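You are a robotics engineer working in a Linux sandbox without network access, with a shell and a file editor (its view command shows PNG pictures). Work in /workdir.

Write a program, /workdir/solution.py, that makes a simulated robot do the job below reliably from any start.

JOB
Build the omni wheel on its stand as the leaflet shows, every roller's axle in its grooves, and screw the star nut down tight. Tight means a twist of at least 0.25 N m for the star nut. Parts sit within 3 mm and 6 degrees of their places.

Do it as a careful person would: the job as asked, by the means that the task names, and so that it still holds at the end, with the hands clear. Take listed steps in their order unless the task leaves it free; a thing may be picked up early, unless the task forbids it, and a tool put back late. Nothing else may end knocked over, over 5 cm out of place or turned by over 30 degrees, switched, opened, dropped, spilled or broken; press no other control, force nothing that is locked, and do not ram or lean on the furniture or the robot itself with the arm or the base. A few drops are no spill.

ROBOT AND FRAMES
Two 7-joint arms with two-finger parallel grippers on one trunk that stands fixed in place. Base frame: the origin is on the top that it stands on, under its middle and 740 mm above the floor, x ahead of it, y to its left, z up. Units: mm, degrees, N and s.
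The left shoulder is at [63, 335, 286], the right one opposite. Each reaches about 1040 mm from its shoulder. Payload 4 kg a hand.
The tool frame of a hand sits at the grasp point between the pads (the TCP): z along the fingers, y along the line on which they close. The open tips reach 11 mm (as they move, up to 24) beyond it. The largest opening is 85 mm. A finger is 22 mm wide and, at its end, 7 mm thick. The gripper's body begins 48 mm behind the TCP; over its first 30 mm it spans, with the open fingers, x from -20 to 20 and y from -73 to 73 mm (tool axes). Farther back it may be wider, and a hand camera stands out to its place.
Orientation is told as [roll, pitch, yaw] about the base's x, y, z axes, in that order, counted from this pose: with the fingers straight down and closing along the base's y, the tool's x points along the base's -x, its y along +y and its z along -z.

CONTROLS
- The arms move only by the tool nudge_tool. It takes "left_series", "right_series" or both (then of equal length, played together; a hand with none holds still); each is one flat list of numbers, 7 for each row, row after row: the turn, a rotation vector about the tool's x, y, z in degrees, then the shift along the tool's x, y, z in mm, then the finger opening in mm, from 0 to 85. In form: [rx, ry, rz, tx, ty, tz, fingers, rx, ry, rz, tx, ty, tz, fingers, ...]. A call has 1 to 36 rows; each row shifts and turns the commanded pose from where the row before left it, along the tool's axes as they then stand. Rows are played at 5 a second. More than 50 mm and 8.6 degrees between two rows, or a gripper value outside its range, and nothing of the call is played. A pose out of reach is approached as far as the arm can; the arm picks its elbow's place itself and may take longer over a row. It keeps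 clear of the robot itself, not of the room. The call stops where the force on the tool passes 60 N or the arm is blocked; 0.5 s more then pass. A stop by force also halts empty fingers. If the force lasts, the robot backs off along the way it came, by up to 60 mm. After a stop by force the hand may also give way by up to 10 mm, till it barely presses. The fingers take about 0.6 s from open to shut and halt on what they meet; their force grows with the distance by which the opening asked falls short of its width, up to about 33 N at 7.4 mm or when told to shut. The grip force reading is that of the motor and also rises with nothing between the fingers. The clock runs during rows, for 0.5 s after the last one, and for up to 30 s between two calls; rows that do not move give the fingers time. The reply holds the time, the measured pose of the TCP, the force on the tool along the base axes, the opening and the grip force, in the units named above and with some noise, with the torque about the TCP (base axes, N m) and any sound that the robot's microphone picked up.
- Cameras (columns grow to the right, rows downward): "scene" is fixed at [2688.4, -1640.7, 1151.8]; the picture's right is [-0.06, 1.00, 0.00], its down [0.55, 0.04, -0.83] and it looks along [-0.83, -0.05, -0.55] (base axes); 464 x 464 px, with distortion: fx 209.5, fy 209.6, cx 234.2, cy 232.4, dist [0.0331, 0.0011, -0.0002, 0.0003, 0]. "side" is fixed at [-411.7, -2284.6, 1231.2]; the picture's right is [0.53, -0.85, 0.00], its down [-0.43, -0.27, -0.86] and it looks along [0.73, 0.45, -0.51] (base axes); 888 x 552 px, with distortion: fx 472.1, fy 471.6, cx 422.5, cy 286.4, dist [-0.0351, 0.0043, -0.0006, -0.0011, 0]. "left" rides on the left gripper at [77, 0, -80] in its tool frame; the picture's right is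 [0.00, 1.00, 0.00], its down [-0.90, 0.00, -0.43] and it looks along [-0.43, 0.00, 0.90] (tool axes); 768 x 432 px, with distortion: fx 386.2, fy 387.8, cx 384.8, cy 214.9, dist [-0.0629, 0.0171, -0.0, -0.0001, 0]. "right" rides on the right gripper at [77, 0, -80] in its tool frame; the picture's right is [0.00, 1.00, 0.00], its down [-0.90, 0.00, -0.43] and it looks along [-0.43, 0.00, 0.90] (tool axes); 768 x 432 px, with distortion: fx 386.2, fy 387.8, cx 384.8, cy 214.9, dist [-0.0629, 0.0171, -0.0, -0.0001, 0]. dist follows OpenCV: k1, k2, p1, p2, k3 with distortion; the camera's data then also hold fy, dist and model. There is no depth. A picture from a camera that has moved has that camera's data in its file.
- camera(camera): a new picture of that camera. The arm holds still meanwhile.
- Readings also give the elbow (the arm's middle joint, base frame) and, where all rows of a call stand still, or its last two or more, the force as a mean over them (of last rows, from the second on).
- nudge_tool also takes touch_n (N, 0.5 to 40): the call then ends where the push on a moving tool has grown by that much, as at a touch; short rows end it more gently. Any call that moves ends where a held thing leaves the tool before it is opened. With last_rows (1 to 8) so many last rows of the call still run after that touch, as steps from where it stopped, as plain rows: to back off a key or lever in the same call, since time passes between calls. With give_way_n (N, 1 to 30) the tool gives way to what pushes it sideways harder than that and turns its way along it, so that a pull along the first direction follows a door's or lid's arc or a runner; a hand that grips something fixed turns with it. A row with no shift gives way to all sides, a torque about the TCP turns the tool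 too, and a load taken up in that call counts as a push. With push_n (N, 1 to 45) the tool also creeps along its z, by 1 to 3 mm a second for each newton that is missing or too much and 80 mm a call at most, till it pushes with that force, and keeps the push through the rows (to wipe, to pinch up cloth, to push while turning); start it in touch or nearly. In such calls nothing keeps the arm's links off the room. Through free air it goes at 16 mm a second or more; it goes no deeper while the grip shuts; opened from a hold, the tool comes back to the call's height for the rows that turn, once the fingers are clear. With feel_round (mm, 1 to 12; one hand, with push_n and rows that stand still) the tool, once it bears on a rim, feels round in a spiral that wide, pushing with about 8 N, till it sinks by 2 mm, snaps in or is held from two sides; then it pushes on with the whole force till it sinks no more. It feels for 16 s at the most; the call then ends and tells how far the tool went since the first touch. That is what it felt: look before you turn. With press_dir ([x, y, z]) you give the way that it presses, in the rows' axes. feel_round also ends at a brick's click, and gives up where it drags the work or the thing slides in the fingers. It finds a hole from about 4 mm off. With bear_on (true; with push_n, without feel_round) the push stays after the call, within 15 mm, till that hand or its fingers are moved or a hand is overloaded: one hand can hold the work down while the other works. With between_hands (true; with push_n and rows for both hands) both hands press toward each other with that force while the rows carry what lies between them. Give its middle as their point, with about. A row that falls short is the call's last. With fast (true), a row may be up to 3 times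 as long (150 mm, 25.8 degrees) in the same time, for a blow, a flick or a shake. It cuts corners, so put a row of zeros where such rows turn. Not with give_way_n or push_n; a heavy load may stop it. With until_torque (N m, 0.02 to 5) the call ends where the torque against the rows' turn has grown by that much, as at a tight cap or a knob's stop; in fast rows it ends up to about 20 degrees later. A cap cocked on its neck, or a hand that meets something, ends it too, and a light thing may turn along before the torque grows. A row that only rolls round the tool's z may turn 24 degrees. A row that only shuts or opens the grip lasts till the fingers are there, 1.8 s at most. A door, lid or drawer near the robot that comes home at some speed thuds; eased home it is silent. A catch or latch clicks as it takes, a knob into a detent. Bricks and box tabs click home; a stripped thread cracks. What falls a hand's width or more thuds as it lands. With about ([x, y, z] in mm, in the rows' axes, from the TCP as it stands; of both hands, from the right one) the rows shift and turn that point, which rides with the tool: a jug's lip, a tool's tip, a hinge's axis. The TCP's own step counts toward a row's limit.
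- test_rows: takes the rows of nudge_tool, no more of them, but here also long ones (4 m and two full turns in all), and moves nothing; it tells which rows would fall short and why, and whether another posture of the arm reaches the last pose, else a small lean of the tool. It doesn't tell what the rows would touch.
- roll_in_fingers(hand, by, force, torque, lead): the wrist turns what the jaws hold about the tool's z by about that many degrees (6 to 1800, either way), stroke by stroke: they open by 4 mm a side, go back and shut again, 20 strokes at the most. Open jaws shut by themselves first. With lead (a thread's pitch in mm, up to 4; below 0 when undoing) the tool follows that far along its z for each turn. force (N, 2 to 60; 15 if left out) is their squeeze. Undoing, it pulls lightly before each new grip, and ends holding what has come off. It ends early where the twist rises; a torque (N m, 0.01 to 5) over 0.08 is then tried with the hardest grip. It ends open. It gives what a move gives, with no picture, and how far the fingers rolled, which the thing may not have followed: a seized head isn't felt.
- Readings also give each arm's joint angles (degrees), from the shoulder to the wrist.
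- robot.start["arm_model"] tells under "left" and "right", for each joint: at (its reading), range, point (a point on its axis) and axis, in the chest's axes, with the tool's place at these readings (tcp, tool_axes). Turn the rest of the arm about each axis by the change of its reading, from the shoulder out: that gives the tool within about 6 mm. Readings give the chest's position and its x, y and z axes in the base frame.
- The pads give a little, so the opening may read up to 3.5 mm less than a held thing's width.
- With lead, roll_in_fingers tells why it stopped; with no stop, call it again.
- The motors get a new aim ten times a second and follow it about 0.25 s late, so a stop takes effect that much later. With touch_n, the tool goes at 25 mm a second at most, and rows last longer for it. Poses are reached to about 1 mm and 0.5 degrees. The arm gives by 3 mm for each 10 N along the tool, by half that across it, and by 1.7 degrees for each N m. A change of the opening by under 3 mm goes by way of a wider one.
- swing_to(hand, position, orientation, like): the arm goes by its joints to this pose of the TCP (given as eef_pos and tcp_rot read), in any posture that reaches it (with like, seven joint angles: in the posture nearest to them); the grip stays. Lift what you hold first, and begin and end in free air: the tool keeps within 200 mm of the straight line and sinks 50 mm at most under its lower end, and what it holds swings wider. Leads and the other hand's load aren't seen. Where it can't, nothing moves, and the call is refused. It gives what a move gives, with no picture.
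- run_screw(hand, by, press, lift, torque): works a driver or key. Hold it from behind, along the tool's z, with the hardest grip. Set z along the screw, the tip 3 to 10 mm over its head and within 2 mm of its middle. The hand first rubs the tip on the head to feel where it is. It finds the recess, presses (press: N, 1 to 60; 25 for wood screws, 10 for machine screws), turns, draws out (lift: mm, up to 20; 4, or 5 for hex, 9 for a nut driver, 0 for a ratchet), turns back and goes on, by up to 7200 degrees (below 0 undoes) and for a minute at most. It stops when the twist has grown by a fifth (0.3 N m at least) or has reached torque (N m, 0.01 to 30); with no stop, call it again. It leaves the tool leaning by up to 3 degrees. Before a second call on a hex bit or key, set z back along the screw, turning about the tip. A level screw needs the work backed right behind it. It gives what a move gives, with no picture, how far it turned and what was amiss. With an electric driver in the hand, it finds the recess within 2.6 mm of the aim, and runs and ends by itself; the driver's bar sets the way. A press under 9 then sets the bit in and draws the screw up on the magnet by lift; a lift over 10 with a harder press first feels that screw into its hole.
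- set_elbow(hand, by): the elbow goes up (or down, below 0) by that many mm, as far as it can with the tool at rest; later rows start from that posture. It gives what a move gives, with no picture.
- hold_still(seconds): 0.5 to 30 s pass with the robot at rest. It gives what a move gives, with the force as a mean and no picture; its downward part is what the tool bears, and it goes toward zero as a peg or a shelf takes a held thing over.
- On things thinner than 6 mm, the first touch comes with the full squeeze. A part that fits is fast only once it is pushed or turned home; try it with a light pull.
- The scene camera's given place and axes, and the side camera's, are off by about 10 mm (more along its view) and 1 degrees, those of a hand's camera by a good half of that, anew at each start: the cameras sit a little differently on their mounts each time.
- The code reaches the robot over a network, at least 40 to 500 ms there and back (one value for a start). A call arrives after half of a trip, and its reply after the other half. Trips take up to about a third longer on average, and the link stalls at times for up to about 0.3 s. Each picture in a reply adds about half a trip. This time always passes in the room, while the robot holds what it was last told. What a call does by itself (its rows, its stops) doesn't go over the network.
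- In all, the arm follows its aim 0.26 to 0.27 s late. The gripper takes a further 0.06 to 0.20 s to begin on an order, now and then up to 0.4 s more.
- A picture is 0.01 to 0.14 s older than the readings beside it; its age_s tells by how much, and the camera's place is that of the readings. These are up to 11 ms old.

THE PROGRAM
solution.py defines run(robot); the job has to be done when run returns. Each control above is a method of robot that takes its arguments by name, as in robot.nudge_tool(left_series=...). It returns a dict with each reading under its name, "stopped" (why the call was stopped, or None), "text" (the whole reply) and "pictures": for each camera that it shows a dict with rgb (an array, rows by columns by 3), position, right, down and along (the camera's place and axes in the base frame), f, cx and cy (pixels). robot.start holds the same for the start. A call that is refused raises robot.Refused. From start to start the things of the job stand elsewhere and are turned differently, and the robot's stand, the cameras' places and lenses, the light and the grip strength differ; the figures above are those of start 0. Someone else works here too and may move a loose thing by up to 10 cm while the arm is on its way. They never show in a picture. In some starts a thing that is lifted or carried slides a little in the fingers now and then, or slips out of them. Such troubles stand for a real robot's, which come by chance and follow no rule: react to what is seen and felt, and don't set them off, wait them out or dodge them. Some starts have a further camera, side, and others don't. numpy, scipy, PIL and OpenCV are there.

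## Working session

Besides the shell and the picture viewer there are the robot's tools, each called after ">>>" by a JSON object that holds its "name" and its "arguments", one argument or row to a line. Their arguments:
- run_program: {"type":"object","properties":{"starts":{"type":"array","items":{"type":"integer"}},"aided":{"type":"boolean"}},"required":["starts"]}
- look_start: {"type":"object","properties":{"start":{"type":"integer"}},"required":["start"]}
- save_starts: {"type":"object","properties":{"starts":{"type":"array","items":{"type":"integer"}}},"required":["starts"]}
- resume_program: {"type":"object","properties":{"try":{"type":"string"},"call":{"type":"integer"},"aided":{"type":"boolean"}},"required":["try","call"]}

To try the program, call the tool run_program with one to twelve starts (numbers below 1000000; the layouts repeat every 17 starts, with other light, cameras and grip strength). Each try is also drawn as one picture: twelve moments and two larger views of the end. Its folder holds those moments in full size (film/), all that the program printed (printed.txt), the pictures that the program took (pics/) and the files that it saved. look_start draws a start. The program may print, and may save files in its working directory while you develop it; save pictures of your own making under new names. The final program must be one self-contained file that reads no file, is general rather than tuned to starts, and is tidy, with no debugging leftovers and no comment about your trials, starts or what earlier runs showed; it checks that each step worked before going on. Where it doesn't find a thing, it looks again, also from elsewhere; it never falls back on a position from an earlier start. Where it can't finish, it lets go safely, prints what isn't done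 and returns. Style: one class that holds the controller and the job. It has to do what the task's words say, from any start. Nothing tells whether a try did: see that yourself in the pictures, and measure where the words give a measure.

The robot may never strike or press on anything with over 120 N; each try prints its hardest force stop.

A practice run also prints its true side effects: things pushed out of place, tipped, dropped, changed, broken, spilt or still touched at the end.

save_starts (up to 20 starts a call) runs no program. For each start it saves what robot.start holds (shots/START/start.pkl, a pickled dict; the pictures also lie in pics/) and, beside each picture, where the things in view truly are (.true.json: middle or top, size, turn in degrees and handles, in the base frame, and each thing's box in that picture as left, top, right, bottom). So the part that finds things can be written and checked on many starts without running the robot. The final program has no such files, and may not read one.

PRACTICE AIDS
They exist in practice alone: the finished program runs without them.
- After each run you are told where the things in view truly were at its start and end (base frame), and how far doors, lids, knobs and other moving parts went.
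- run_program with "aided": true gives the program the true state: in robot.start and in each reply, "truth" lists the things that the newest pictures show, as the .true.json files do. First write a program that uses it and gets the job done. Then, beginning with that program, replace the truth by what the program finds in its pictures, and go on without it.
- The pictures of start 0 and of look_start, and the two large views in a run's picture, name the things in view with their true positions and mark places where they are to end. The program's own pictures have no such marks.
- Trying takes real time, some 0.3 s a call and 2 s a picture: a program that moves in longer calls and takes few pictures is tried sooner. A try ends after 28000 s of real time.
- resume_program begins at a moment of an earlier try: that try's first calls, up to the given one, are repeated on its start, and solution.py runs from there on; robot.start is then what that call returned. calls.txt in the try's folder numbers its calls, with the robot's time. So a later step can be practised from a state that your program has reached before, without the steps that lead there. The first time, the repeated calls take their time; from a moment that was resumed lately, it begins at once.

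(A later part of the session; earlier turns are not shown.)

```bash
cd /workdir && wc -l src/*.py && cat src/a_vision.py
```

```text
  470 src/a_vision.py
  679 src/b_robot.py
 1149 total
"""Builds the omni wheel on its stand with the right arm and its hand camera.

Parts are located by fitting their edges to pictures. Poses are 4 x 4 matrices in the base
frame; lengths are in mm and angles in degrees.
"""
from contextlib import suppress
from types import SimpleNamespace as Record

import cv2
import numpy as np

UP = np.array([0.0, 0.0, 1.0])


# ---------------------------------------------------------------- geometry

def rot(vector):
    return cv2.Rodrigues(np.radians(np.asarray(vector, float)))[0]


def rot_vector(matrix):
    return np.degrees(cv2.Rodrigues(np.ascontiguousarray(matrix[:3, :3]))[0].ravel())


def frame(position=(0, 0, 0), rotation=np.eye(3)):
    pose = np.eye(4)
    pose[:3, :3], pose[:3, 3] = rotation, position
    return pose


def turned(x=0.0, y=0.0, z=0.0):
    return frame(rotation=rot([x, y, z]))


def nudged(step):
    return frame(step[:3], rot(step[3:6]))


def raised(pose, height):
    return frame(UP * height) @ pose


def at_height(pose, z):
    return raised(pose, z - pose[2, 3])


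def inv(pose):
    return frame(-pose[:3, :3].T @ pose[:3, 3], pose[:3, :3].T)


def put(pose, points):
    return points @ pose[:3, :3].T + pose[:3, 3]


def norm(vectors):
    return np.linalg.norm(vectors, axis=-1)


def unit(vectors):
    return vectors / (norm(vectors)[..., None] + 1e-12)


def wrap(angle, period=360.0):
    return (angle + period / 2) % period - period / 2


def heading(vector):
    return np.degrees(np.arctan2(vector[1], vector[0]))


def angle_between(a, b):
    return np.degrees(np.arccos(np.clip(unit(a) @ unit(b), -1, 1)))


def tilt(pose):
    return angle_between(pose[:3, 2], UP)


def gap(a, b):
    """Distance and angle between two poses."""
    return norm(a[:3, 3] - b[:3, 3]), norm(rot_vector(inv(a) @ b))


def levelled(pose):
    return frame(pose[:3, 3], rot([0, 0, heading(pose[:3, 1]) - 90]))


# ---------------------------------------------------------------- shapes of the parts

def ring(radius, count=72):
    angles = np.linspace(0, 2 * np.pi, count, endpoint=False)
    return np.c_[np.cos(angles), np.sin(angles)] * np.reshape(radius, (-1, 1))


def square(half):
    return np.array([[1, 1], [-1, 1], [-1, -1], [1, -1]]) * float(half)


def plate_outline(turn, grooves):
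    """Four roller pockets, the first facing `turn`, with or without the axle grooves."""
    side = [(29.2, 11.7), (32.6, 23.35)]
    if grooves:
        side += [(42.0, 23.35), (42.0, 32.0), (50.35, 32.0), (50.35, 23.35)]
    side = np.array(side)
    arc = np.radians(np.linspace(22.5, 67.5, 13))
    quarter = np.vstack([side[::-1] * [1, -1], [[28.1, 0]], side,
                         np.c_[np.cos(arc), np.sin(arc)] * 60.95])
    return np.vstack([quarter @ rot([0, 0, turn + 90 * k])[:2, :2].T for k in range(4)])


def prism_edges(outline, low, high, faces=("top", "bottom", "walls"), spacing=2.5):
    """Edge samples as rows of point, tangent, two face normals and a flag for smooth edges."""
    sides = np.roll(outline, -1, axis=0) - outline
    along = np.c_[unit(sides), np.zeros(len(sides))]
    out = np.cross(along, UP)
    rows = []

    def shares(length):
        count = max(1, round(length / spacing))
        return (np.arange(count) + 0.5) / count

    for i, corner in enumerate(outline):
        for face, z, normal in (("top", high, UP), ("bottom", low, -UP)):
            if face in faces:
                rows += [[*(corner + s * sides[i]), z, *along[i], *out[i], *normal, 0]
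                         for s in shares(norm(sides[i]))]
        if "walls" in faces and np.cross(along[i - 1], along[i])[2] > 1e-6:
            smooth = along[i - 1] @ along[i] > 0.85
            rows += [[*corner, low + s * (high - low), *UP, *out[i - 1], *out[i], smooth]
                     for s in shares(high - low)]
    return np.array(rows, float).reshape(-1, 13)


def layered(layers):
    """Tells which points lie in a stack of layers, each (low, high, outline, holes...)."""
    cell = 0.25
    half = max(abs(layer[2]).max() for layer in layers) + 1
    size = int(2 * half / cell) + 2
    levels = sorted({z for layer in layers for z in layer[:2]})
    filled = np.zeros((len(levels) + 1, size, size), bool)
    for low, high, *outlines in layers:
        polygons = [np.round((o + half) / cell * 16).astype(np.int32) for o in outlines]
        mask = cv2.fillPoly(np.zeros((size, size), np.uint8), polygons, 1, shift=4)
        filled[levels.index(low) + 1:levels.index(high) + 1] |= mask > 0

    def inside(points):
        ij = np.clip(np.round((points[..., :2] + half) / cell).astype(int), 0, size - 1)
        return filled[np.searchsorted(levels, points[..., 2]), ij[..., 1], ij[..., 0]]
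    return inside


def shape(name, edges, inside, outline, level, **more):
    """A part's edges and volume; `outline` is what it looks like from above, at `level`."""
    edges = np.vstack(edges)
    return Record(name=name, points=edges[:, :3], tangents=edges[:, 3:6], face_a=edges[:, 6:9],
                  face_b=edges[:, 9:12], smooth=edges[:, 12] > 0, inside=inside, level=level,
                  outline=prism_edges(outline, 0, 0, ("top",), 1.0), **more)


def plate_shape(name, colour, height, decks):
    """A plate made of decks (low, high, outline, grooved outline or None) round the square hole."""
    hole = square(6.3)[::-1]
    edges, layers = [prism_edges(hole, 0, height, ("top",))], []
    for low, high, outline, grooved in decks:
        if grooved is None:
            edges.append(prism_edges(outline, low, high))
            layers.append((low, high, outline, hole))
        else:
            edges += [prism_edges(grooved, low, high, ("top",)),
                      prism_edges(outline, low, high, ("bottom", "walls"))]
            layers += [(low, high - 7, outline, hole), (high - 7, high, grooved, hole)]
    _, level, outline, grooved = [deck for deck in decks if abs(deck[2]).max() > 50][-1]
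    return shape(name, edges, layered(layers), outline if grooved is None else grooved, level,
                 colour=colour, period=90, core=24, radius=61, height=height)


def stand_shape():
    layers = [(0, 14, square(69.9)), (14, 35.6, ring(15.6)), (35.6, 41.1, ring(24.95)),
              (41.1, 116.2, square(6)), (116.2, 137.5, ring(3.6, 24))]
    faces = [("top", "walls"), ("walls",), ("top", "bottom", "walls"), ("walls",), ("top", "walls")]
    edges = [prism_edges(outline, low, high, f) for (low, high, outline), f in zip(layers, faces)]
    return shape("stand", edges, layered(layers), square(70), 14,
                 colour="grey", period=90, core=60, radius=99, height=14)


def nut_shape():
    angles = np.linspace(0, 2 * np.pi, 96, endpoint=False)
    star, hole = ring(19.3 + 2.94 * np.cos(6 * angles), 96), ring(4.6, 24)[::-1]
    edges = [prism_edges(star, 6, 18.7), prism_edges(hole, 0, 18.7, ("top",))]
    return shape("star nut", edges, layered([(6, 18.7, star, hole)]), star, 17,
                 colour="black", period=60, core=14, radius=23, height=19)


def roller_shape():
    """A barrel on an axle along y, with its origin in the middle."""
    def girth(y):
        return np.where(abs(y) <= 21.7, 16.3 - 4.0 * (y / 21.7) ** 2, 3.0)

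    def inside(points):
        return (abs(points[..., 1]) < 31) & (norm(points[..., ::2]) < girth(points[..., 1]))

    def round_at(angles, y):
        return np.c_[np.cos(angles), np.full(len(angles), y), np.sin(angles)]

    angles, half_step = np.linspace(0, 2 * np.pi, 72, endpoint=False), np.pi / 72
    stub = np.linspace(23.5, 29.5, 5)
    edges = []
    for y in np.r_[np.linspace(-20, 20, 27), stub, -stub]:
        slope = (girth(y + 0.5) - girth(y - 0.5))
        edges.append(np.c_[round_at(angles, y / girth(y)) * girth(y),
                           unit(round_at(angles, 0) * slope + [0, 1, 0]),
                           unit(round_at(angles - half_step, -slope)),
                           unit(round_at(angles + half_step, -slope)), np.ones(72)])
    for end in (-1, 1):
        edges.append(np.c_[round_at(angles, 0) * girth(21.7) + [0, 21.7 * end, 0],
                           round_at(angles + np.pi / 2, 0), unit(round_at(angles, 0.37 * end)),
                           np.tile([0, end, 0, 1], (72, 1))][::2])
    ys = np.linspace(-21.7, 21.7, 9)
    outline = np.vstack([np.c_[girth(ys), ys], np.c_[-girth(ys), -ys]])
    return shape("roller", edges, inside, outline, 0,
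                 colour="black", period=180, core=12, radius=32, height=16)


STAND, NUT, ROLLER = stand_shape(), nut_shape(), roller_shape()
BOTTOM = plate_shape("orange plate", "orange", 18,
                     [(0, 17.9, plate_outline(0, False), plate_outline(0, True))])
MIDDLE = plate_shape("white plate", "white", 36,
                     [(0, 14.45, plate_outline(0, False), None),
                      (14.45, 35.95, plate_outline(45, False), plate_outline(45, True))])
TOP = plate_shape("yellow plate", "yellow", 23.45,
                  [(0, 11.45, plate_outline(45, False), None), (11.45, 23.45, ring(18.95), None)])


def finger_reach(opening):
    """How far the finger tips stand beyond the TCP; they swing forward as they close."""
    return np.sqrt(57.5 ** 2 - (opening / 2 - 5.7) ** 2) - 33.2


def finger_boxes(opening):
    """Both fingers with their links, as (low corner, high corner) in the tool frame."""
    tip, half = finger_reach(opening), opening / 2
    boxes = [((-11, half, tip - 38), (11, half + 8, tip)),
             ((-11, half, tip - 38), (11, half + 14, tip - 18)),
             ((-19, half - 4, -80), (19, min(half + 34, 73), tip - 36))]
    boxes += [((low[0], -high[1], low[2]), (high[0], -low[1], high[2])) for low, high in boxes]
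    return np.array(boxes, float)


# ---------------------------------------------------------------- pictures

def make_view(picture, hand, opening):
    u, _, vt = np.linalg.svd(np.array([picture[k] for k in ("right", "down", "along")]).T)
    image = cv2.GaussianBlur(np.asarray(picture["rgb"], np.float32)[..., :3], (0, 0), 0.7)
    return Record(image=image, pose=frame(picture["position"], u @ vt), hand=hand, opening=opening,
                  focal=np.array([picture["f"], picture.get("fy", picture["f"])]),
                  centre=np.array([picture["cx"], picture["cy"]]),
                  lens=np.array(picture.get("dist", np.zeros(5)), float), field=None)


def project(view, points):
    """Pixels of points given in the camera's frame."""
    depth = np.maximum(points[..., 2], 1.0)
    x, y = np.clip(points[..., 0] / depth, -1.8, 1.8), np.clip(points[..., 1] / depth, -1.8, 1.8)
    k1, k2, p1, p2, k3 = view.lens
    r2 = x * x + y * y
    gain = 1 + r2 * (k1 + r2 * (k2 + r2 * k3))
    return np.stack([x * gain + 2 * p1 * x * y + p2 * (r2 + 2 * x * x),
                     y * gain + p1 * (r2 + 2 * y * y) + 2 * p2 * x * y], -1) * view.focal + view.centre


def in_sight(view, camera, points, margin):
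    """Which points are inside the picture and not behind a finger grown by `margin`."""
    pixels = project(view, put(inv(camera), points))
    clear = np.all((pixels > 5) & (pixels < np.array(view.image.shape[1::-1]) - 6), axis=-1)
    eye = (inv(view.hand) @ camera)[:3, 3]
    rays = put(inv(view.hand), points) - eye + 1e-9
    for low, high in finger_boxes(view.opening):
        a, b = (low - margin - eye) / rays, (high + margin - eye) / rays
        enter, leave = np.minimum(a, b).max(-1), np.maximum(a, b).min(-1)
        clear &= ~((enter < leave) & (enter < 1) & (leave > 0))
    return clear


def facing_edges(part, pose, camera):
    """Indices of the edge samples turned towards the camera, and all samples' lines of sight."""
    sight = unit((inv(pose) @ camera)[:3, 3] - part.points)
    a, b = (sight * part.face_a).sum(1), (sight * part.face_b).sum(1)
    return np.flatnonzero(np.where(part.smooth, a * b < 0, np.maximum(a, b) > 0.1)), sight


def visible_edges(part, pose, view, camera, others):
    """Indices of the edge samples that should show; `others` are (part, pose) that may hide them."""
    index, sight = facing_edges(part, pose, camera)
    index = index[in_sight(view, camera, put(pose, part.points[index]), 1.5)]
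    start = part.points[index] + 0.5 * unit(part.face_a[index] + part.face_b[index])
    steps = np.r_[np.arange(0.5, 12, 0.8), np.arange(12, 170, 2.5)]
    rays = start[:, None] + sight[index][:, None] * steps[:, None]
    hidden = part.inside(rays).any(1)
    for other, other_pose in others:
        hidden |= other.inside(put(inv(other_pose) @ pose, rays)).any(1)
    return index[~hidden]


def direction_field(image, contrast, blur):
    """Doubled-angle unit vectors across the edges of a picture; faint edges count for less."""
    dx = cv2.Sobel(image, cv2.CV_32F, 1, 0, scale=0.125)
    dy = cv2.Sobel(image, cv2.CV_32F, 0, 1, scale=0.125)
    xx, yy, xy = (dx * dx).sum(2), (dy * dy).sum(2), (dx * dy).sum(2)
    strength = xx + yy
    scale = strength + contrast ** 2 + 0.15 * cv2.dilate(strength, np.ones((5, 5), np.uint8))
    return cv2.GaussianBlur(np.dstack([(xx - yy) / scale, 2 * xy / scale]), (0, 0), blur)


def doubled(normals):
    return np.c_[normals[:, 0] ** 2 - normals[:, 1] ** 2, 2 * normals[:, 0] * normals[:, 1]]


def best_shift(view, pixels, normals, reach):
    """The shift in the picture that lays the most samples on edges of their direction."""
    if view.field is None:
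        view.field = direction_field(view.image, 4.0, 1.5)
    span = np.arange(-reach, reach + 1, 2)
    shifts = np.stack(np.meshgrid(span, span), -1).reshape(-1, 2)
    some = slice(None, None, len(pixels) // 300 + 1)
    at = np.clip(np.round(pixels[some][None] + shifts[:, None]).astype(int),
                 0, np.array(view.image.shape[1::-1]) - 1)
    score = (view.field[at[..., 1], at[..., 0]] * doubled(normals[some])).sum(2).mean(1)
    return shifts[np.argmax(score - 0.05 * norm(shifts) / reach)]


def match_edges(part, index, in_camera, view, reach, slack=0):
    """Looks across each sample for an edge within `reach` pixels, after a shift of up to `slack`."""
    points = part.points[index]
    pixels = project(view, put(in_camera, points))
    along = unit(project(view, put(in_camera, points + 0.1 * part.tangents[index])) - pixels)
    normals = along[:, ::-1] * [-1, 1]
    if slack:
        pixels = pixels + best_shift(view, pixels, normals, slack)
    offsets = np.arange(-reach - 1.5, reach + 1.51, 0.5)
    profile = 0
    for aside in (-1.5, 0, 1.5):
        at = (pixels + aside * along)[:, None] + offsets[:, None] * normals[:, None]
        profile = profile + cv2.remap(view.image, at.astype(np.float32), None, cv2.INTER_CUBIC,
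                                      borderMode=cv2.BORDER_REPLICATE) / 3
    slope = norm(profile[:, 4:] - profile[:, :-4]) / 2
    offsets, middle = offsets[3:-3], slope[:, 1:-1]
    peaks = (middle >= slope[:, :-2]) & (middle > slope[:, 2:]) & (middle > 2.0)
    score = peaks * np.sqrt(middle) / (1 + (offsets / (0.6 * reach)) ** 2)
    rows, best = np.arange(len(index)), score.argmax(1)
    before, peak, after = (slope[rows, best + k] for k in range(3))
    offset = offsets[best] + 0.25 * (before - after) / np.minimum(before - 2 * peak + after, -1e-6)
    found = score[rows, best] > 0
    return Record(points=points[found], normals=normals[found],
                  pixels=(pixels + offset[:, None] * normals)[found],
                  weights=np.minimum(peak[found] / 12, 1))


def fit(part, guess, spread, views, mount, others=(), slack=0, reach=8, mount_spread=None):
    """Fits a part's pose to the edges in the views, and with `mount_spread` the camera mount too.

    `spread` says how far the guess may be off along and about the part's axes. The result's
    support is the share of the expected edges that the worst view shows in their place; `shown`
    is the share of its edges that nothing hides in the last view.
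    """
    free = 6 if mount_spread is None else 12
    stiffness = 1 / np.r_[spread, np.ones(6) if mount_spread is None else mount_spread][:free] ** 2
    state = np.zeros(12)

    def placed(view, values):
        return inv(view.pose @ mount @ nudged(values[6:])) @ guess @ nudged(values)

    def misfit(view, edges, values):
        pixels = project(view, put(placed(view, values), edges.points))
        return ((pixels - edges.pixels) * edges.normals).sum(1)

    for width in np.round(np.geomspace(reach, 2.5, 7) * 2) / 2:
        matches = []
        for view in views:
            camera = view.pose @ mount @ nudged(state[6:])
            index = visible_edges(part, guess @ nudged(state), view, camera, others)
            if len(index) < 15:
                return Record(pose=guess, mount=mount, support=0.0, shown=0.0)
            edges = match_edges(part, index, placed(view, state), view, width, slack)
            matches.append((view, edges, len(index)))
        for round_ in range(3):
            matrix, vector = np.diag(stiffness), -stiffness * state[:free]
            for view, edges, count in matches:
                errors = misfit(view, edges, state)
                slopes = np.stack([misfit(view, edges, state + step) - errors
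                                   for step in np.eye(12)[:free] * 1e-3], 1) * 1e3
                soft = width / 4 + (slack if round_ == 0 else 0)
                weights = edges.weights / (1 + (errors / soft) ** 2) * min(1, 100 / count) * 8 / width
                matrix += slopes.T @ (slopes * weights[:, None])
                vector -= slopes.T @ (weights * errors)
            state[:free] += np.linalg.solve(matrix, vector)
        slack = 0
    support = min((abs(misfit(view, edges, state)) < 1.0).sum() / count
                  for view, edges, count in matches)
    pose = guess @ nudged(state)
    return Record(pose=pose, mount=mount @ nudged(state[6:]), support=support,
                  shown=len(index) / len(facing_edges(part, pose, camera)[0]))


def plan_image(view, camera, area, level, cell):
    """The picture as seen from straight above at one height, and which of its pixels count."""
    x, y = np.meshgrid(np.arange(*area[0], cell), np.arange(*area[1], cell))
    points = np.dstack([x, y, np.full(x.shape, level)]).astype(float)
    blur = 0.4 * cell * view.focal[0] / max(camera[2, 3] - level, 60)
    pixels = project(view, put(inv(camera), points)).astype(np.float32)
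    image = cv2.remap(cv2.GaussianBlur(view.image, (0, 0), blur), pixels, None, cv2.INTER_LINEAR,
                      borderMode=cv2.BORDER_REPLICATE)
    seen = in_sight(view, camera, points[::4, ::4], 2.0).repeat(4, 0).repeat(4, 1)
    return image, seen[:x.shape[0], :x.shape[1]], points


def bench_colour(view, area):
    """The bench top's colour, taken from the brighter half of a wide view."""
    image, seen, _ = plan_image(view, view.pose, area, 0, 4)
    pixels = image[seen] + 1
    return np.median(pixels[pixels.min(1) >= np.median(pixels.min(1))], axis=0)


def has_colour(image, colour, bench):
    """Pixels of a part's colour, judged against the colour of the grey bench top."""
    red, green, blue = np.moveaxis((image + 1) / bench, -1, 0)
    most, least = np.maximum(np.maximum(red, green), blue), np.minimum(np.minimum(red, green), blue)
    return {"orange": (red > 1.6 * green) & (red > 2 * blue),
            "yellow": (green > 1.6 * blue) & (red < 1.65 * green) & (red > green),
            "white": (least > 0.65) & (least > 0.75 * most),
            "grey": (most < 0.85) & (least > 0.7 * most),
            "black": (most < 0.65) & (blue < 1.35 * red + 0.02) & (red < 1.5 * blue + 0.02)}[colour]


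def colour_share(part, pose, view, camera, bench):
    """How much of the middle of a part at `pose` shows the part's colour."""
    flat = np.vstack([ring(part.core * share, 24) for share in (0.5, 0.7, 0.9)])
    points = put(pose, np.c_[flat, np.full(len(flat), part.level)])
    points = points[in_sight(view, camera, points, 1.0)]
    columns, rows = np.round(project(view, put(inv(camera), points))).astype(int).T
    return has_colour(view.image[rows, columns], part.colour, bench).sum() / max(len(points), 20)


def spot(part, view, camera, area, base, bench, count):
    """Likely poses, best first, of a part that lies about level with its origin at height `base`."""
    cell = 2 if part.radius > 40 else 1
    image, seen, points = plan_image(view, camera, area, base + part.level, cell)
    coloured = (has_colour(image, part.colour, bench) & seen).astype(np.float32)
    coloured = cv2.blur(coloured, (int(1.6 * part.core / cell),) * 2) > 0.55
    if not coloured.any():
        return []
    half = int(part.radius / cell) + 2
    crop = tuple(slice(max(i.min() - half, 0), i.max() + half) for i in np.nonzero(coloured))
    field = (direction_field(image, 3.0, 1.0) * seen[..., None])[crop]
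    best, best_turn = np.full(field.shape[:2], -1.0), np.zeros(field.shape[:2])
    for turn in np.arange(0, part.period, min(6, 240 / part.radius)):
        spin = rot([0, 0, turn])
        at = np.round(part.outline[:, :3] @ spin.T / cell).astype(int) + half
        kernel = np.zeros((2 * half + 1, 2 * half + 1, 2), np.float32)
        np.add.at(kernel, (at[:, 1], at[:, 0]), doubled(part.outline[:, 6:9] @ spin.T) / len(at))
        score = sum(cv2.filter2D(field[..., k], -1, kernel[..., k], borderType=cv2.BORDER_CONSTANT)
                    for k in range(2))
        best_turn[score > best] = turn
        best = np.maximum(best, score)
    best[~coloured[crop]] = -1
    poses = []
    while len(poses) < count and best.max() > 0.12:
        at = np.unravel_index(best.argmax(), best.shape)
        poses.append(frame([*points[crop][at][:2], base], rot([0, 0, best_turn[at]])))
        cv2.circle(best, (int(at[1]), int(at[0])), 2 * min(part.core, 20) // cell, -1, -1)
    return poses
```

```bash
cd /workdir && sed -n 1,520p src/b_robot.py
```

```text
# ---------------------------------------------------------------- the hand

FINGERS_DOWN = np.diag([1.0, -1.0, -1.0])
HAND_BOXES = np.array([((-20, -73, -78), (20, 73, -48)), ((-60, -45, -125), (45, 45, -78)),
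                       ((-45, -45, -310), (45, 45, -125)), ((45, -45, -110), (100, 45, -68))], float)


def hand_axes(azimuth, lean):
    """The tool's axes with its camera side towards `azimuth` and its fingers leaning that way."""
    return rot([0, 0, azimuth]) @ rot([0, -lean, 0]) @ FINGERS_DOWN


def euler_angles(pose):
    """Roll, pitch and yaw of a tool, as the robot tells them."""
    axes = pose[:3, :3] * [-1, 1, -1]
    return [float(heading(axes[2, :0:-1])), float(-np.degrees(np.arcsin(axes[2, 0]))),
            float(heading(axes[:, 0]))]


def backed(pose, distance):
    return pose @ frame([0, 0, -distance])


def route(start, goal):
    """Poses on the straight way to a goal, no more than a row apart."""
    shift, turn = goal[:3, 3] - start[:3, 3], rot_vector(inv(start) @ goal)
    count = int(max(norm(shift) / 42, norm(turn) / 8)) + 1
    return [frame(start[:3, 3] + share * shift, start[:3, :3] @ rot(share * turn))
            for share in np.arange(1, count + 1) / count]


def hand_points(opening, margin):
    """Points spread through the hand grown by `margin`, closest together in the fingers."""
    clouds = []
    for boxes, spacing in ((finger_boxes(opening), 6), (HAND_BOXES, 11)):
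        for low, high in boxes:
            axes = [np.linspace(a - margin, b + margin, int((b - a) / spacing) + 2)
                    for a, b in zip(low, high)]
            clouds.append(np.stack(np.meshgrid(*axes), -1).reshape(-1, 3))
    return np.vstack(clouds)


# Per part: the width between the pads and how far its reading may be off, the opening to come
# with, the heights between which the pads may lie, and the hand's azimuths and leans to choose from.
GRIPS = {
    BOTTOM.name: Record(width=58, doubt=4, opening=74, low=3, high=18,
                        azimuths=range(0, 360, 90), leans=(30, 35, 40)),
    MIDDLE.name: Record(width=58, doubt=4, opening=74, low=19, high=36,
                        azimuths=range(45, 360, 90), leans=(0, 10, 20, 30, 40)),
    TOP.name: Record(width=38, doubt=4, opening=56, low=13.5, high=23.5,
                     azimuths=range(0, 360, 30), leans=(0, 15, 25, 35, 40, 45, 50)),
    NUT.name: Record(width=39.6, doubt=3, opening=58, low=5, high=19,
                     azimuths=range(0, 360, 60), leans=(0, 15, 25, 35, 40, 45, 50)),
    ROLLER.name: Record(width=62, doubt=1.3, opening=76,
                        azimuths=(0, 180), leans=(0, 10, 20, 30, 40, 45, 50)),
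}


def grip_pose(part, azimuth, lean):
    """The tool's pose in the frame of the part that it grips; a roller is held by its axle's ends."""
    grip, axes, slope = GRIPS[part.name], hand_axes(azimuth, lean), np.radians(lean)
    if part is ROLLER:
        tips = 7.5 * axes[:, 2]
    else:
        tips = rot([0, 0, azimuth]) @ [(grip.high - grip.low) * np.tan(slope) / 2, 0,
                                       grip.low + 11 * np.sin(slope)]
    return frame(tips - finger_reach(grip.width) * axes[:, 2], axes)


# ---------------------------------------------------------------- the job

WORK_AREA = ((100, 1080), (-440, 80))
SURVEY = np.array([(560, -200), (760, -200), (270, -210)])
SURVEY_SHIFTS = ((0, 0), (40, 90), (-30, -70))
TRAVEL_HEIGHT, STAND_OFF = 225, 85
COLLAR_TOP, POST_TOP, THREAD_TOP, STUD_TOP = 41.8, 117.8, 128.0, 138.0
AXLE_RADIUS, AXLE_DEPTH, BARREL_RADIUS = 46.2, 4.2, 16.3
PITCH, TIGHT = 1.25, 0.45


class Mishap(Exception):
    """A step went other than planned and can be tried again."""


class Unfinished(Exception):
    """A step of the job cannot be done."""


class WheelBuilder:
    def __init__(self, robot):
        self.robot, self.reading = robot, robot.start
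        self.opening = {"left": 85.0, "right": 85.0}
        arm = robot.start["arm_model"]["right"]
        shoulder, elbow, wrist = np.array(arm["point"])[[1, 3, 5]]
        self.shoulder = shoulder + robot.start["chest position"]
        self.links = norm(np.array([elbow - shoulder, wrist - elbow, arm["tcp"] - wrist]))
        self.camera_on_hand = inv(self.hand()) @ make_view(robot.start["pictures"]["right"], None, 0).pose
        self.mount = np.eye(4)
        self.bench = self.stand = self.held = None
        self.loose, self.built, self.vacant = [], [], []

    # ------------------------------------------------------------ moving

    def hand(self, side="right"):
        roll, pitch, yaw = self.reading[f"{side}_tcp_rot"]
        axes = rot([0, 0, yaw]) @ rot([0, pitch, 0]) @ rot([roll, 0, 0]) @ np.diag([-1.0, 1.0, -1.0])
        return frame(self.reading[f"{side}_eef_pos"], axes)

    def width(self):
        return self.reading["right_grip_width"]

    def force(self):
        return np.array(self.reading["right_wrist_force"])

    def posture(self, pose):
        """The right arm's joint angles at a pose, with the elbow up, and how far it is stretched."""
        upper, fore, hand = self.links
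        line = pose[:3, 3] - hand * pose[:3, 2] - self.shoulder
        stretch, across = norm(line), unit(np.cross(UP, line))
        along = min((stretch ** 2 + upper ** 2 - fore ** 2) / (2 * stretch), upper)
        elbow = along * unit(line) + np.sqrt(upper ** 2 - along ** 2) * np.cross(unit(line), across)
        forearm = unit(line - elbow)
        hinge = np.cross(forearm, pose[:3, 2])
        joints = [heading(line), heading([elbow @ UP, np.cross(UP, elbow) @ across]), 0.0,
                  angle_between(elbow, forearm),
                  heading([hinge @ across, np.cross(hinge, across) @ forearm]),
                  angle_between(forearm, pose[:3, 2]),
                  heading([-hinge @ pose[:3, 1], hinge @ pose[:3, 0]])]
        return np.array(joints), stretch

    def strain(self, pose):
        """Grows as a pose nears the limits of the arm or the leaflet's side of the bench."""
        joints, stretch = self.posture(pose)
        twist, bend, roll = abs(joints[4:])
        body = put(pose, np.array([[100, 0, -80], [0, 0, -280]]))
        excess = [(stretch - 690) / 2, (290 - stretch) / 2, 22 - bend, bend - 103, (twist - 65) / 4,
                  (roll - 150) / 6, *(body[:, 1] + 20 - 0.36 * body[:, 2]) / 6]
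        return (np.maximum(excess, 0) ** 2).sum()

    def order(self, control, **arguments):
        """Calls a control; tells whether it ran to its end, and notices a part slipping out."""
        self.reading = control(**arguments)
        stop = self.reading["stopped"] or ""
        if self.held is not None and self.held.firm:
            if "left the tool" in stop or abs(self.width() - self.held.width) > 2.5:
                raise Mishap(f"the {self.held.part.name} slipped")
        return not stop and "out of reach" not in self.reading["text"]

    def play(self, path, rest=0, side="right", **options):
        """Plays one row for each pose and then `rest` still ones; tells whether nothing stopped it."""
        poses = [self.hand(side), *path]
        poses += poses[-1:] * rest
        steps = [inv(a) @ b for a, b in zip(poses, poses[1:])]
        rows = [[*rot_vector(step).round(4), *step[:3, 3].round(4), self.opening[side]] for step in steps]
        calls = [{f"{side}_series": np.ravel(rows[i:i + 36]).tolist()} for i in range(0, len(rows), 36)]
        return all(self.order(self.robot.nudge_tool, **series, **options) for series in calls)

    def move(self, goal, rest=2, **options):
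        return self.play(route(self.hand(), goal), rest, **options)

    def feel(self, goal, force):
        """Creeps towards a pose; tells whether it got there without a touch of that force."""
        return self.move(goal, rest=0, touch_n=force)

    def swing(self, goal, joints, side="right"):
        try:
            self.order(self.robot.swing_to, hand=side, position=goal[:3, 3].tolist(),
                       orientation=euler_angles(goal), like=np.clip(joints, -170, 170).tolist())
        except self.robot.Refused:
            self.play(route(self.hand(side), goal), side=side)

    def rise(self):
        if self.hand()[2, 3] < TRAVEL_HEIGHT - 10:
            self.move(at_height(self.hand(), TRAVEL_HEIGHT), rest=0)

    def travel(self, goal):
        """Goes to a pose in free air, crossing above everything on the bench."""
        distance, angle = gap(self.hand(), goal)
        if distance > 40 or angle > 20:
            above = at_height(goal, max(goal[2, 3], TRAVEL_HEIGHT))
            self.rise()
            self.swing(above, self.posture(above)[0])
            if gap(self.hand(), above)[0] > 40:
                raise Mishap("the arm was stopped on its way")
        self.move(goal, rest=3)
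        if gap(self.hand(), goal)[0] > 15:
            raise Mishap("the arm did not get to its place")

    def settle(self, goal, tolerance, tries=12):
        """Aims anew until the hand is within `tolerance` along and about the goal's axes, or presses."""
        for attempt in range(tries):
            error = inv(self.hand()) @ goal
            error = np.r_[error[:3, 3], rot_vector(error)]
            if np.all(abs(error) < np.array(tolerance) * (1 + attempt / 15)) or norm(self.force()) > 7:
                return
            self.move(self.hand() @ nudged(error * np.where(abs(error) > 2, 0.9, 0.5)), rest=1)

    def set_fingers(self, opening):
        self.opening["right"] = float(opening)
        self.play([], rest=3)

    def park_left_arm(self):
        """Takes the left hand over the leaflet, its elbow upright and so clear of the wall."""
        start, mirror = self.hand("left"), np.diag([1.0, -1.0, 1.0, 1.0])
        self.play(route(start, at_height(start, max(start[2, 3], 335))), side="left")
        aside = frame([480, 250, 380], hand_axes(195, 0))
        self.swing(aside, self.posture(mirror @ aside @ mirror)[0], "left")

    # ------------------------------------------------------------ looking

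    def look(self):
        view = make_view(self.robot.camera(camera="right")["pictures"]["right"], None, self.width())
        view.hand = view.pose @ inv(self.camera_on_hand)
        return view

    def gaze(self, point, azimuth, lean, distance):
        """The hand's pose that has `point` in the middle of the picture."""
        pose = frame(rotation=hand_axes(azimuth, lean))
        return frame(point - put(pose @ self.camera_on_hand, UP * distance)) @ pose

    def look_down_at(self, x, y, z=0, distance=440):
        """A wide view from whichever side is easiest on the arm."""
        poses = [(self.gaze(np.array([x, y, z]), azimuth, lean, distance),
                  abs(azimuth) / 30 + abs(lean - 25) / 5)
                 for azimuth in (0, 90, -90) for lean in (5, 15, 25, 35, 45)]
        self.opening["right"] = 85.0
        self.travel(min(poses, key=lambda entry: self.strain(entry[0]) + entry[1])[0])
        return self.look()

    def obstacles(self, but=None):
        things = [(STAND, self.stand)] if self.stand is not None else []
        return things + [(item.part, item.pose) for item in self.built + self.loose if item is not but]

    def refit(self, part, guess, views, spread, but=None, slack=12):
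        """The fit of a part near `guess`, or None unless edges and colour bear it out."""
        if part is ROLLER:
            spread = [*spread[:4], 0.01, spread[5]]
        others = self.obstacles(but)
        if self.held is not None:
            others.append((self.held.part, views[-1].hand @ self.held.pose))
        others = [(other, pose) for other, pose in others if norm(pose[:2, 3] - guess[:2, 3]) < 150
                  and (other is not part or gap(pose, guess)[0] > 25)]
        result = fit(part, guess, spread, views, self.mount, others, slack, 8 if slack else 4)
        camera = views[-1].pose @ self.mount
        if part.colour == "black" and colour_share(part, result.pose, views[-1], camera, self.bench) < 0.7:
            return None
        return result if result.support > 0.6 else None

    def note(self, part, view, area=WORK_AREA, floor=7):
        """Adds to the loose parts those of one kind that a view shows lying at about height `floor`."""
        base, count, spread = floor, 3, [5, 5, 8, 4, 4, 5]
        if part is ROLLER:
            base, count, spread = floor + 19, 12, [5, 5, 1.5, 1, 1, 5]
        for guess in spot(part, view, view.pose @ self.mount, area, base, self.bench, count):
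            result = self.refit(part, guess, [view], spread, slack=0)
            if result is None or (part.colour == "black" and self.is_taken(part, result.pose)):
                continue
            worth = result.support - gap(result.pose, view.pose)[0] / 1000
            rivals = [item for item in self.loose if item.part is part
                      and (part is not ROLLER or gap(item.pose, result.pose)[0] < 30)]
            if all(worth > item.worth for item in rivals):
                self.forget(rivals)
                self.loose.append(Record(part=part, pose=result.pose, worth=worth))

    def is_taken(self, part, pose):
        """Whether a dark patch at this pose belongs to another part or is a pocket of the wheel."""
        pockets = [self.pocket(item, turn) for item in self.built if item.part in (BOTTOM, MIDDLE)
                   for turn in range(0, 360, 45)]
        return any(norm(pose[:2, 3] - pocket[:2, 3]) < 12
                   and abs(wrap(heading(pose[:3, 0]) - heading(pocket[:3, 0]), 180)) < 20
                   for pocket in pockets) or any(
            norm(pose[:2, 3] - place[:2, 3]) < other.radius and pose[2, 3] < place[2, 3] + other.height + 8
            for other, place in self.obstacles() if other not in (part, STAND, ROLLER))

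    def forget(self, items):
        self.loose = [item for item in self.loose if all(item is not other for other in items)]

    def calibrate(self, part, pose, views, stations, others=()):
        """Fits a part and the camera's true place on the hand to views from several sides."""
        result = Record(pose=pose, mount=self.mount)
        for azimuth, lean, distance in stations:
            self.travel(self.gaze(put(result.pose, UP * 30), azimuth, lean, distance))
            views = views + [self.look()]
            for slack in (30, 4):
                result = fit(part, result.pose, [6, 6, 1, 0.3, 0.3, 3], views, result.mount, others, slack,
                             mount_spread=[3, 3, 5, 0.5, 0.5, 0.5])
        return result

    def find_stand(self):
        """Finds the stand with a camera whose place on the hand is at first known only roughly."""
        for x, y in np.vstack([SURVEY[:2] + shift for shift in SURVEY_SHIFTS]):
            view = self.look_down_at(x, y)
            if self.bench is None:
                self.bench = bench_colour(view, WORK_AREA)
            mounts = [frame(UP * forward) for forward in range(-24, 25, 8)]
            fits = [fit(STAND, guess, [5, 5, 2, 0.5, 0.5, 4], [view], mount, reach=5) for mount in mounts
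                    for guess in spot(STAND, view, view.pose @ mount, WORK_AREA, 0, self.bench, 1)]
            best = max(fits, key=lambda result: result.support, default=None)
            if best is not None and best.support > 0.5:
                self.mount = best.mount
                result = self.calibrate(STAND, best.pose, [view], ((0, 0, 300), (-100, 0, 280), (110, 20, 280)))
                if result.support > 0.5:
                    self.stand, self.mount = levelled(at_height(result.pose, 0)), result.mount
                    return
        raise Unfinished("the stand was not found")

    def survey(self, parts, shift=(0, 0)):
        for x, y in SURVEY + shift:
            view = self.look_down_at(x, y)
            for part in parts:
                self.note(part, view)

    def search(self, part):
        """Looks afresh for the loose parts of one kind, also on top of what is built."""
        self.forget([item for item in self.loose if item.part is part])
        (x, y), top = self.stand[:2, 3], self.next_seat()[2, 3]
        view = self.look_down_at(x, y, top, 330)
        for floor in [top - 3] if part is ROLLER else np.arange(top, THREAD_TOP, 15):
            self.note(part, view, ((x - 130, x + 130), (y - 130, y + 130)), floor)
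        self.survey([part])

    # ------------------------------------------------------------ picking up and letting go

    def crowding(self, poses, opening, but=None):
        """Grows as the hand at any of these poses comes near the bench or a known part."""
        cost = 0.0
        for margin, weight in ((0.5, 200), (4, 8)):
            points = np.vstack([put(pose, hand_points(opening, margin)) for pose in poses])
            points = points[points[:, 2] < STUD_TOP]
            cost += weight * (points[:, 2] < 0).any()
            for part, pose in self.obstacles(but):
                near = points[norm(points[:, :2] - pose[:2, 3]) < part.radius + 5]
                cost += weight * part.inside(put(inv(pose), near)).any()
        return cost

    def plan_place(self, part, seat, grip):
        """Of the turns that the part's symmetry allows, the cost and seat easiest for the hand."""
        seats = [seat @ turned(z=turn) for turn in range(0, 360, part.period)]
        costs = [self.strain(s @ grip) + self.strain(at_height(s, STUD_TOP + 15) @ grip) for s in seats]
        return min(costs), seats[int(np.argmin(costs))]

    def plan_grip(self, item, seat, failed):
        """The cost and the grip that suit best both where a part lies and where it goes."""
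        part, style, plans = item.part, GRIPS[item.part.name], []
        for azimuth in style.azimuths:
            for lean in style.leans:
                grip = grip_pose(part, azimuth, lean)
                grasp = item.pose @ grip
                cost = lean / 4 + self.strain(grasp) + self.strain(backed(grasp, STAND_OFF))
                cost += 40 * sum(np.all(np.less(gap(grasp, other), (10, 15))) for other in failed)
                if part is not ROLLER:
                    cost += self.plan_place(part, seat, grip)[0]
                plans.append((cost, grip))
        plans = sorted(plans, key=lambda plan: plan[0])[:14]
        plans = [(cost + self.crowding([backed(item.pose @ grip, d) for d in (0, 20)], style.opening, item),
                  grip) for cost, grip in plans]
        return min(plans, key=lambda plan: plan[0])

    def approach(self, item, grip):
        """Goes to the stand-off and returns close views; the depth of a black part takes two."""
        opening = self.opening["right"] = GRIPS[item.part.name].opening
        stand_off = backed(item.pose @ grip, STAND_OFF)
        if item.part.colour != "black":
            self.travel(stand_off)
            return [self.look()]
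        sides = [(stand_off @ frame(shift), cost) for shift, cost in
                 (((110, 0, 0), 0), ((70, 0, 0), 3), ((0, 90, 0), 6), ((0, -90, 0), 6))]
        self.travel(min(sides, key=lambda side: side[1] + self.strain(side[0])
                        + self.crowding([raised(side[0], -10)], opening))[0])
        first = self.look()
        self.move(stand_off, rest=3)
        return [first, self.look()]

    def fetch(self, part, seat):
        """Picks up a part of this kind, wherever it lies by now; one on the stand comes first."""
        failed, shifts = [], list(SURVEY_SHIFTS)
        for _ in range(12):
            while not any(item.part is part for item in self.loose):
                if not shifts:
                    raise Unfinished(f"no {part.name} was found")
                self.survey([part], shifts.pop(0))
            items = [item for item in self.loose if item.part is part]
            items = [item for item in items if self.off_axis(item.pose) < STAND.radius] or items
            _, grip, item = min(((*self.plan_grip(item, seat, failed), item) for item in items),
                                key=lambda plan: plan[0])
            try:
                views = self.approach(item, grip)
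            except Mishap:
                failed.append(item.pose @ grip)
                continue
            result = self.refit(part, item.pose, views, [6, 6, 6, 2 if part is ROLLER else 5, 5, 6], item, 20)
            if result is None:
                self.forget([item])
                self.note(part, views[-1])
                continue
            moved, item.pose = gap(result.pose, item.pose), result.pose
            if np.all(np.less(moved, (14, 10))):
                if self.grasp(item, grip):
                    return
                failed.append(item.pose @ grip)
        raise Unfinished(f"the {part.name} could not be picked up")

    def close_on(self, item, grasp):
        """Comes down round a part and shuts the fingers; tells whether they hold it as they should."""
        style = GRIPS[item.part.name]
        self.move(backed(grasp, 35), rest=1)
        if not self.feel(backed(grasp, 2), 6):
            return False
        self.settle(grasp, [1.0, 1.5, 0.8, 1.5, 1.5, 1.5], tries=5)
        self.set_fingers(0)
        return abs(self.width() - style.width) < style.doubt

    def grasp(self, item, grip):
        """Takes hold of a part from the stand-off and lifts it; tells whether it is in the hand."""
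        part, grasp = item.part, item.pose @ grip
        holds = self.close_on(item, grasp)
        in_hand, start = inv(self.hand()) @ item.pose, self.hand()
        if holds:
            on_post = self.off_axis(item.pose) < 10
            self.feel(raised(start, STUD_TOP + 8 - item.pose[2, 3] if on_post else 10), 15)
            self.play([], rest=3)
            if part is ROLLER and self.force()[2] < -1.8:  # too heavy: its cradle has come along
                holds = False
                self.feel(start, 5)
        if not holds or self.width() < 3:
            self.set_fingers(GRIPS[part.name].opening)
            self.move(backed(grasp, STAND_OFF))
            return False
        if part is ROLLER:
            in_hand = frame(in_hand[:3, 3] * [1, 0, 1], FINGERS_DOWN)
        elif part is not NUT and tilt(item.pose) < 3 and self.off_axis(item.pose) > 150:
            self.vacant.append(levelled(item.pose))
        self.held = Record(part=part, pose=in_hand, width=self.width(), firm=True)
        self.forget([item])
        lifted = raised(self.hand(), 14)
        self.play([lifted, *route(lifted, backed(lifted, 40 if on_post else STAND_OFF))], rest=2)
        self.check_hold(self.look())
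        return True

    def check_hold(self, view):
        """Measures anew how the held part sits in the fingers."""
        part, style = self.held.part, GRIPS[self.held.part.name]
        spread = [3, 0.5, 3, 1, 1, 1] if part is ROLLER else [3, 3, 3, 4, 4, 4]
        for slack in (12, 40):
            result = self.refit(part, view.hand @ self.held.pose, [view], spread, slack=slack)
            if result is not None and abs(self.width() - style.width) < style.doubt + 1:
                self.held.pose = inv(view.hand) @ result.pose
                return
        raise Mishap(f"the {part.name} does not sit right in the fingers")

    def carried(self):
        return self.hand() @ self.held.pose

    def off_axis(self, pose):
        return norm(pose[:2, 3] - self.stand[:2, 3])

    def let_go(self, opening, distance=STAND_OFF):
        self.held = None
        self.set_fingers(opening)
        self.move(backed(self.hand(), distance), rest=3)

    def set_down(self):
        """Lowers what the fingers hold until it rests where a plate has lain, or else straight down."""
        part, grip = self.held.part, inv(self.held.pose)
        if self.off_axis(self.carried()) < 10:
            self.feel(raised(self.hand(), max(STUD_TOP + 8 - self.carried()[2, 3], 0)), 20)
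        free = [place for place in self.vacant
                if all(gap(place, item.pose)[0] > part.radius + item.part.radius for item in self.loose)]
        goals = [raised(place, 60) @ turned(z=turn) @ turned(y=-lean) @ grip for place in free
                 for turn in range(0, 360, 30) for lean in ((0, 20, 40) if part is ROLLER else (0,))]
        if goals:
            with suppress(Mishap):
                self.travel(min(goals, key=lambda goal: self.strain(goal) + self.strain(raised(goal, -50))))
        self.feel(raised(self.hand(), -self.carried()[2, 3] - 5), 4)

    def free_hand(self, seat=None):
        """Lets go without a fall: over its seat a part is left there, elsewhere it is laid down."""
        if self.held is not None:
            self.held.firm = False
            offset = self.carried()[:3, 3] - (np.inf if seat is None else seat[:3, 3])
            if self.width() > 3 and not (norm(offset[:2]) < 5 and offset[2] < 20):
                self.set_down()
            self.let_go(min(self.width() + 16, 85), 40)
        self.rise()

    # ------------------------------------------------------------ the steps

    def next_seat(self):
        """Where the next plate or the nut belongs, on top of what is built."""
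        plates = [item for item in self.built if item.part is not ROLLER]
        turn = wrap(heading(plates[-1].pose[:3, 0]) - heading(self.stand[:3, 0]), 90) if plates else 0
        return raised(self.stand, COLLAR_TOP + sum(item.part.height for item in plates)) @ turned(z=turn)

    def pocket(self, plate, turn):
        """Where a roller lies with its axle in the plate's grooves."""
        return levelled(at_height(plate.pose, plate.top)) @ turned(z=turn) @ frame([AXLE_RADIUS, 0, -AXLE_DEPTH])

    def add(self, part, seat, place, inspect):
        """Fetches a part and places it, again if need be, until `inspect` finds it in its seat."""
        for _ in range(6):
            try:
                self.fetch(part, seat)
                place()
            except Mishap:
                self.free_hand(seat)
            pose = inspect()
            if pose is not None:
                self.built.append(Record(part=part, pose=pose, top=seat[2, 3] + part.height))
                return
            self.search(part)
        raise Unfinished(f"the {part.name} does not go into its place")

    def thread_on(self, stages, home):
        """Lowers the held part through poses on the stand's axis, and lets go at height `home`."""
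        self.travel(at_height(stages[0], STUD_TOP + 15) @ inv(self.held.pose))
        for attempt, twist in enumerate((0, 0, 1.5, -1.5, 3, -3)):
            self.check_hold(self.look())
            for stage in stages:
```

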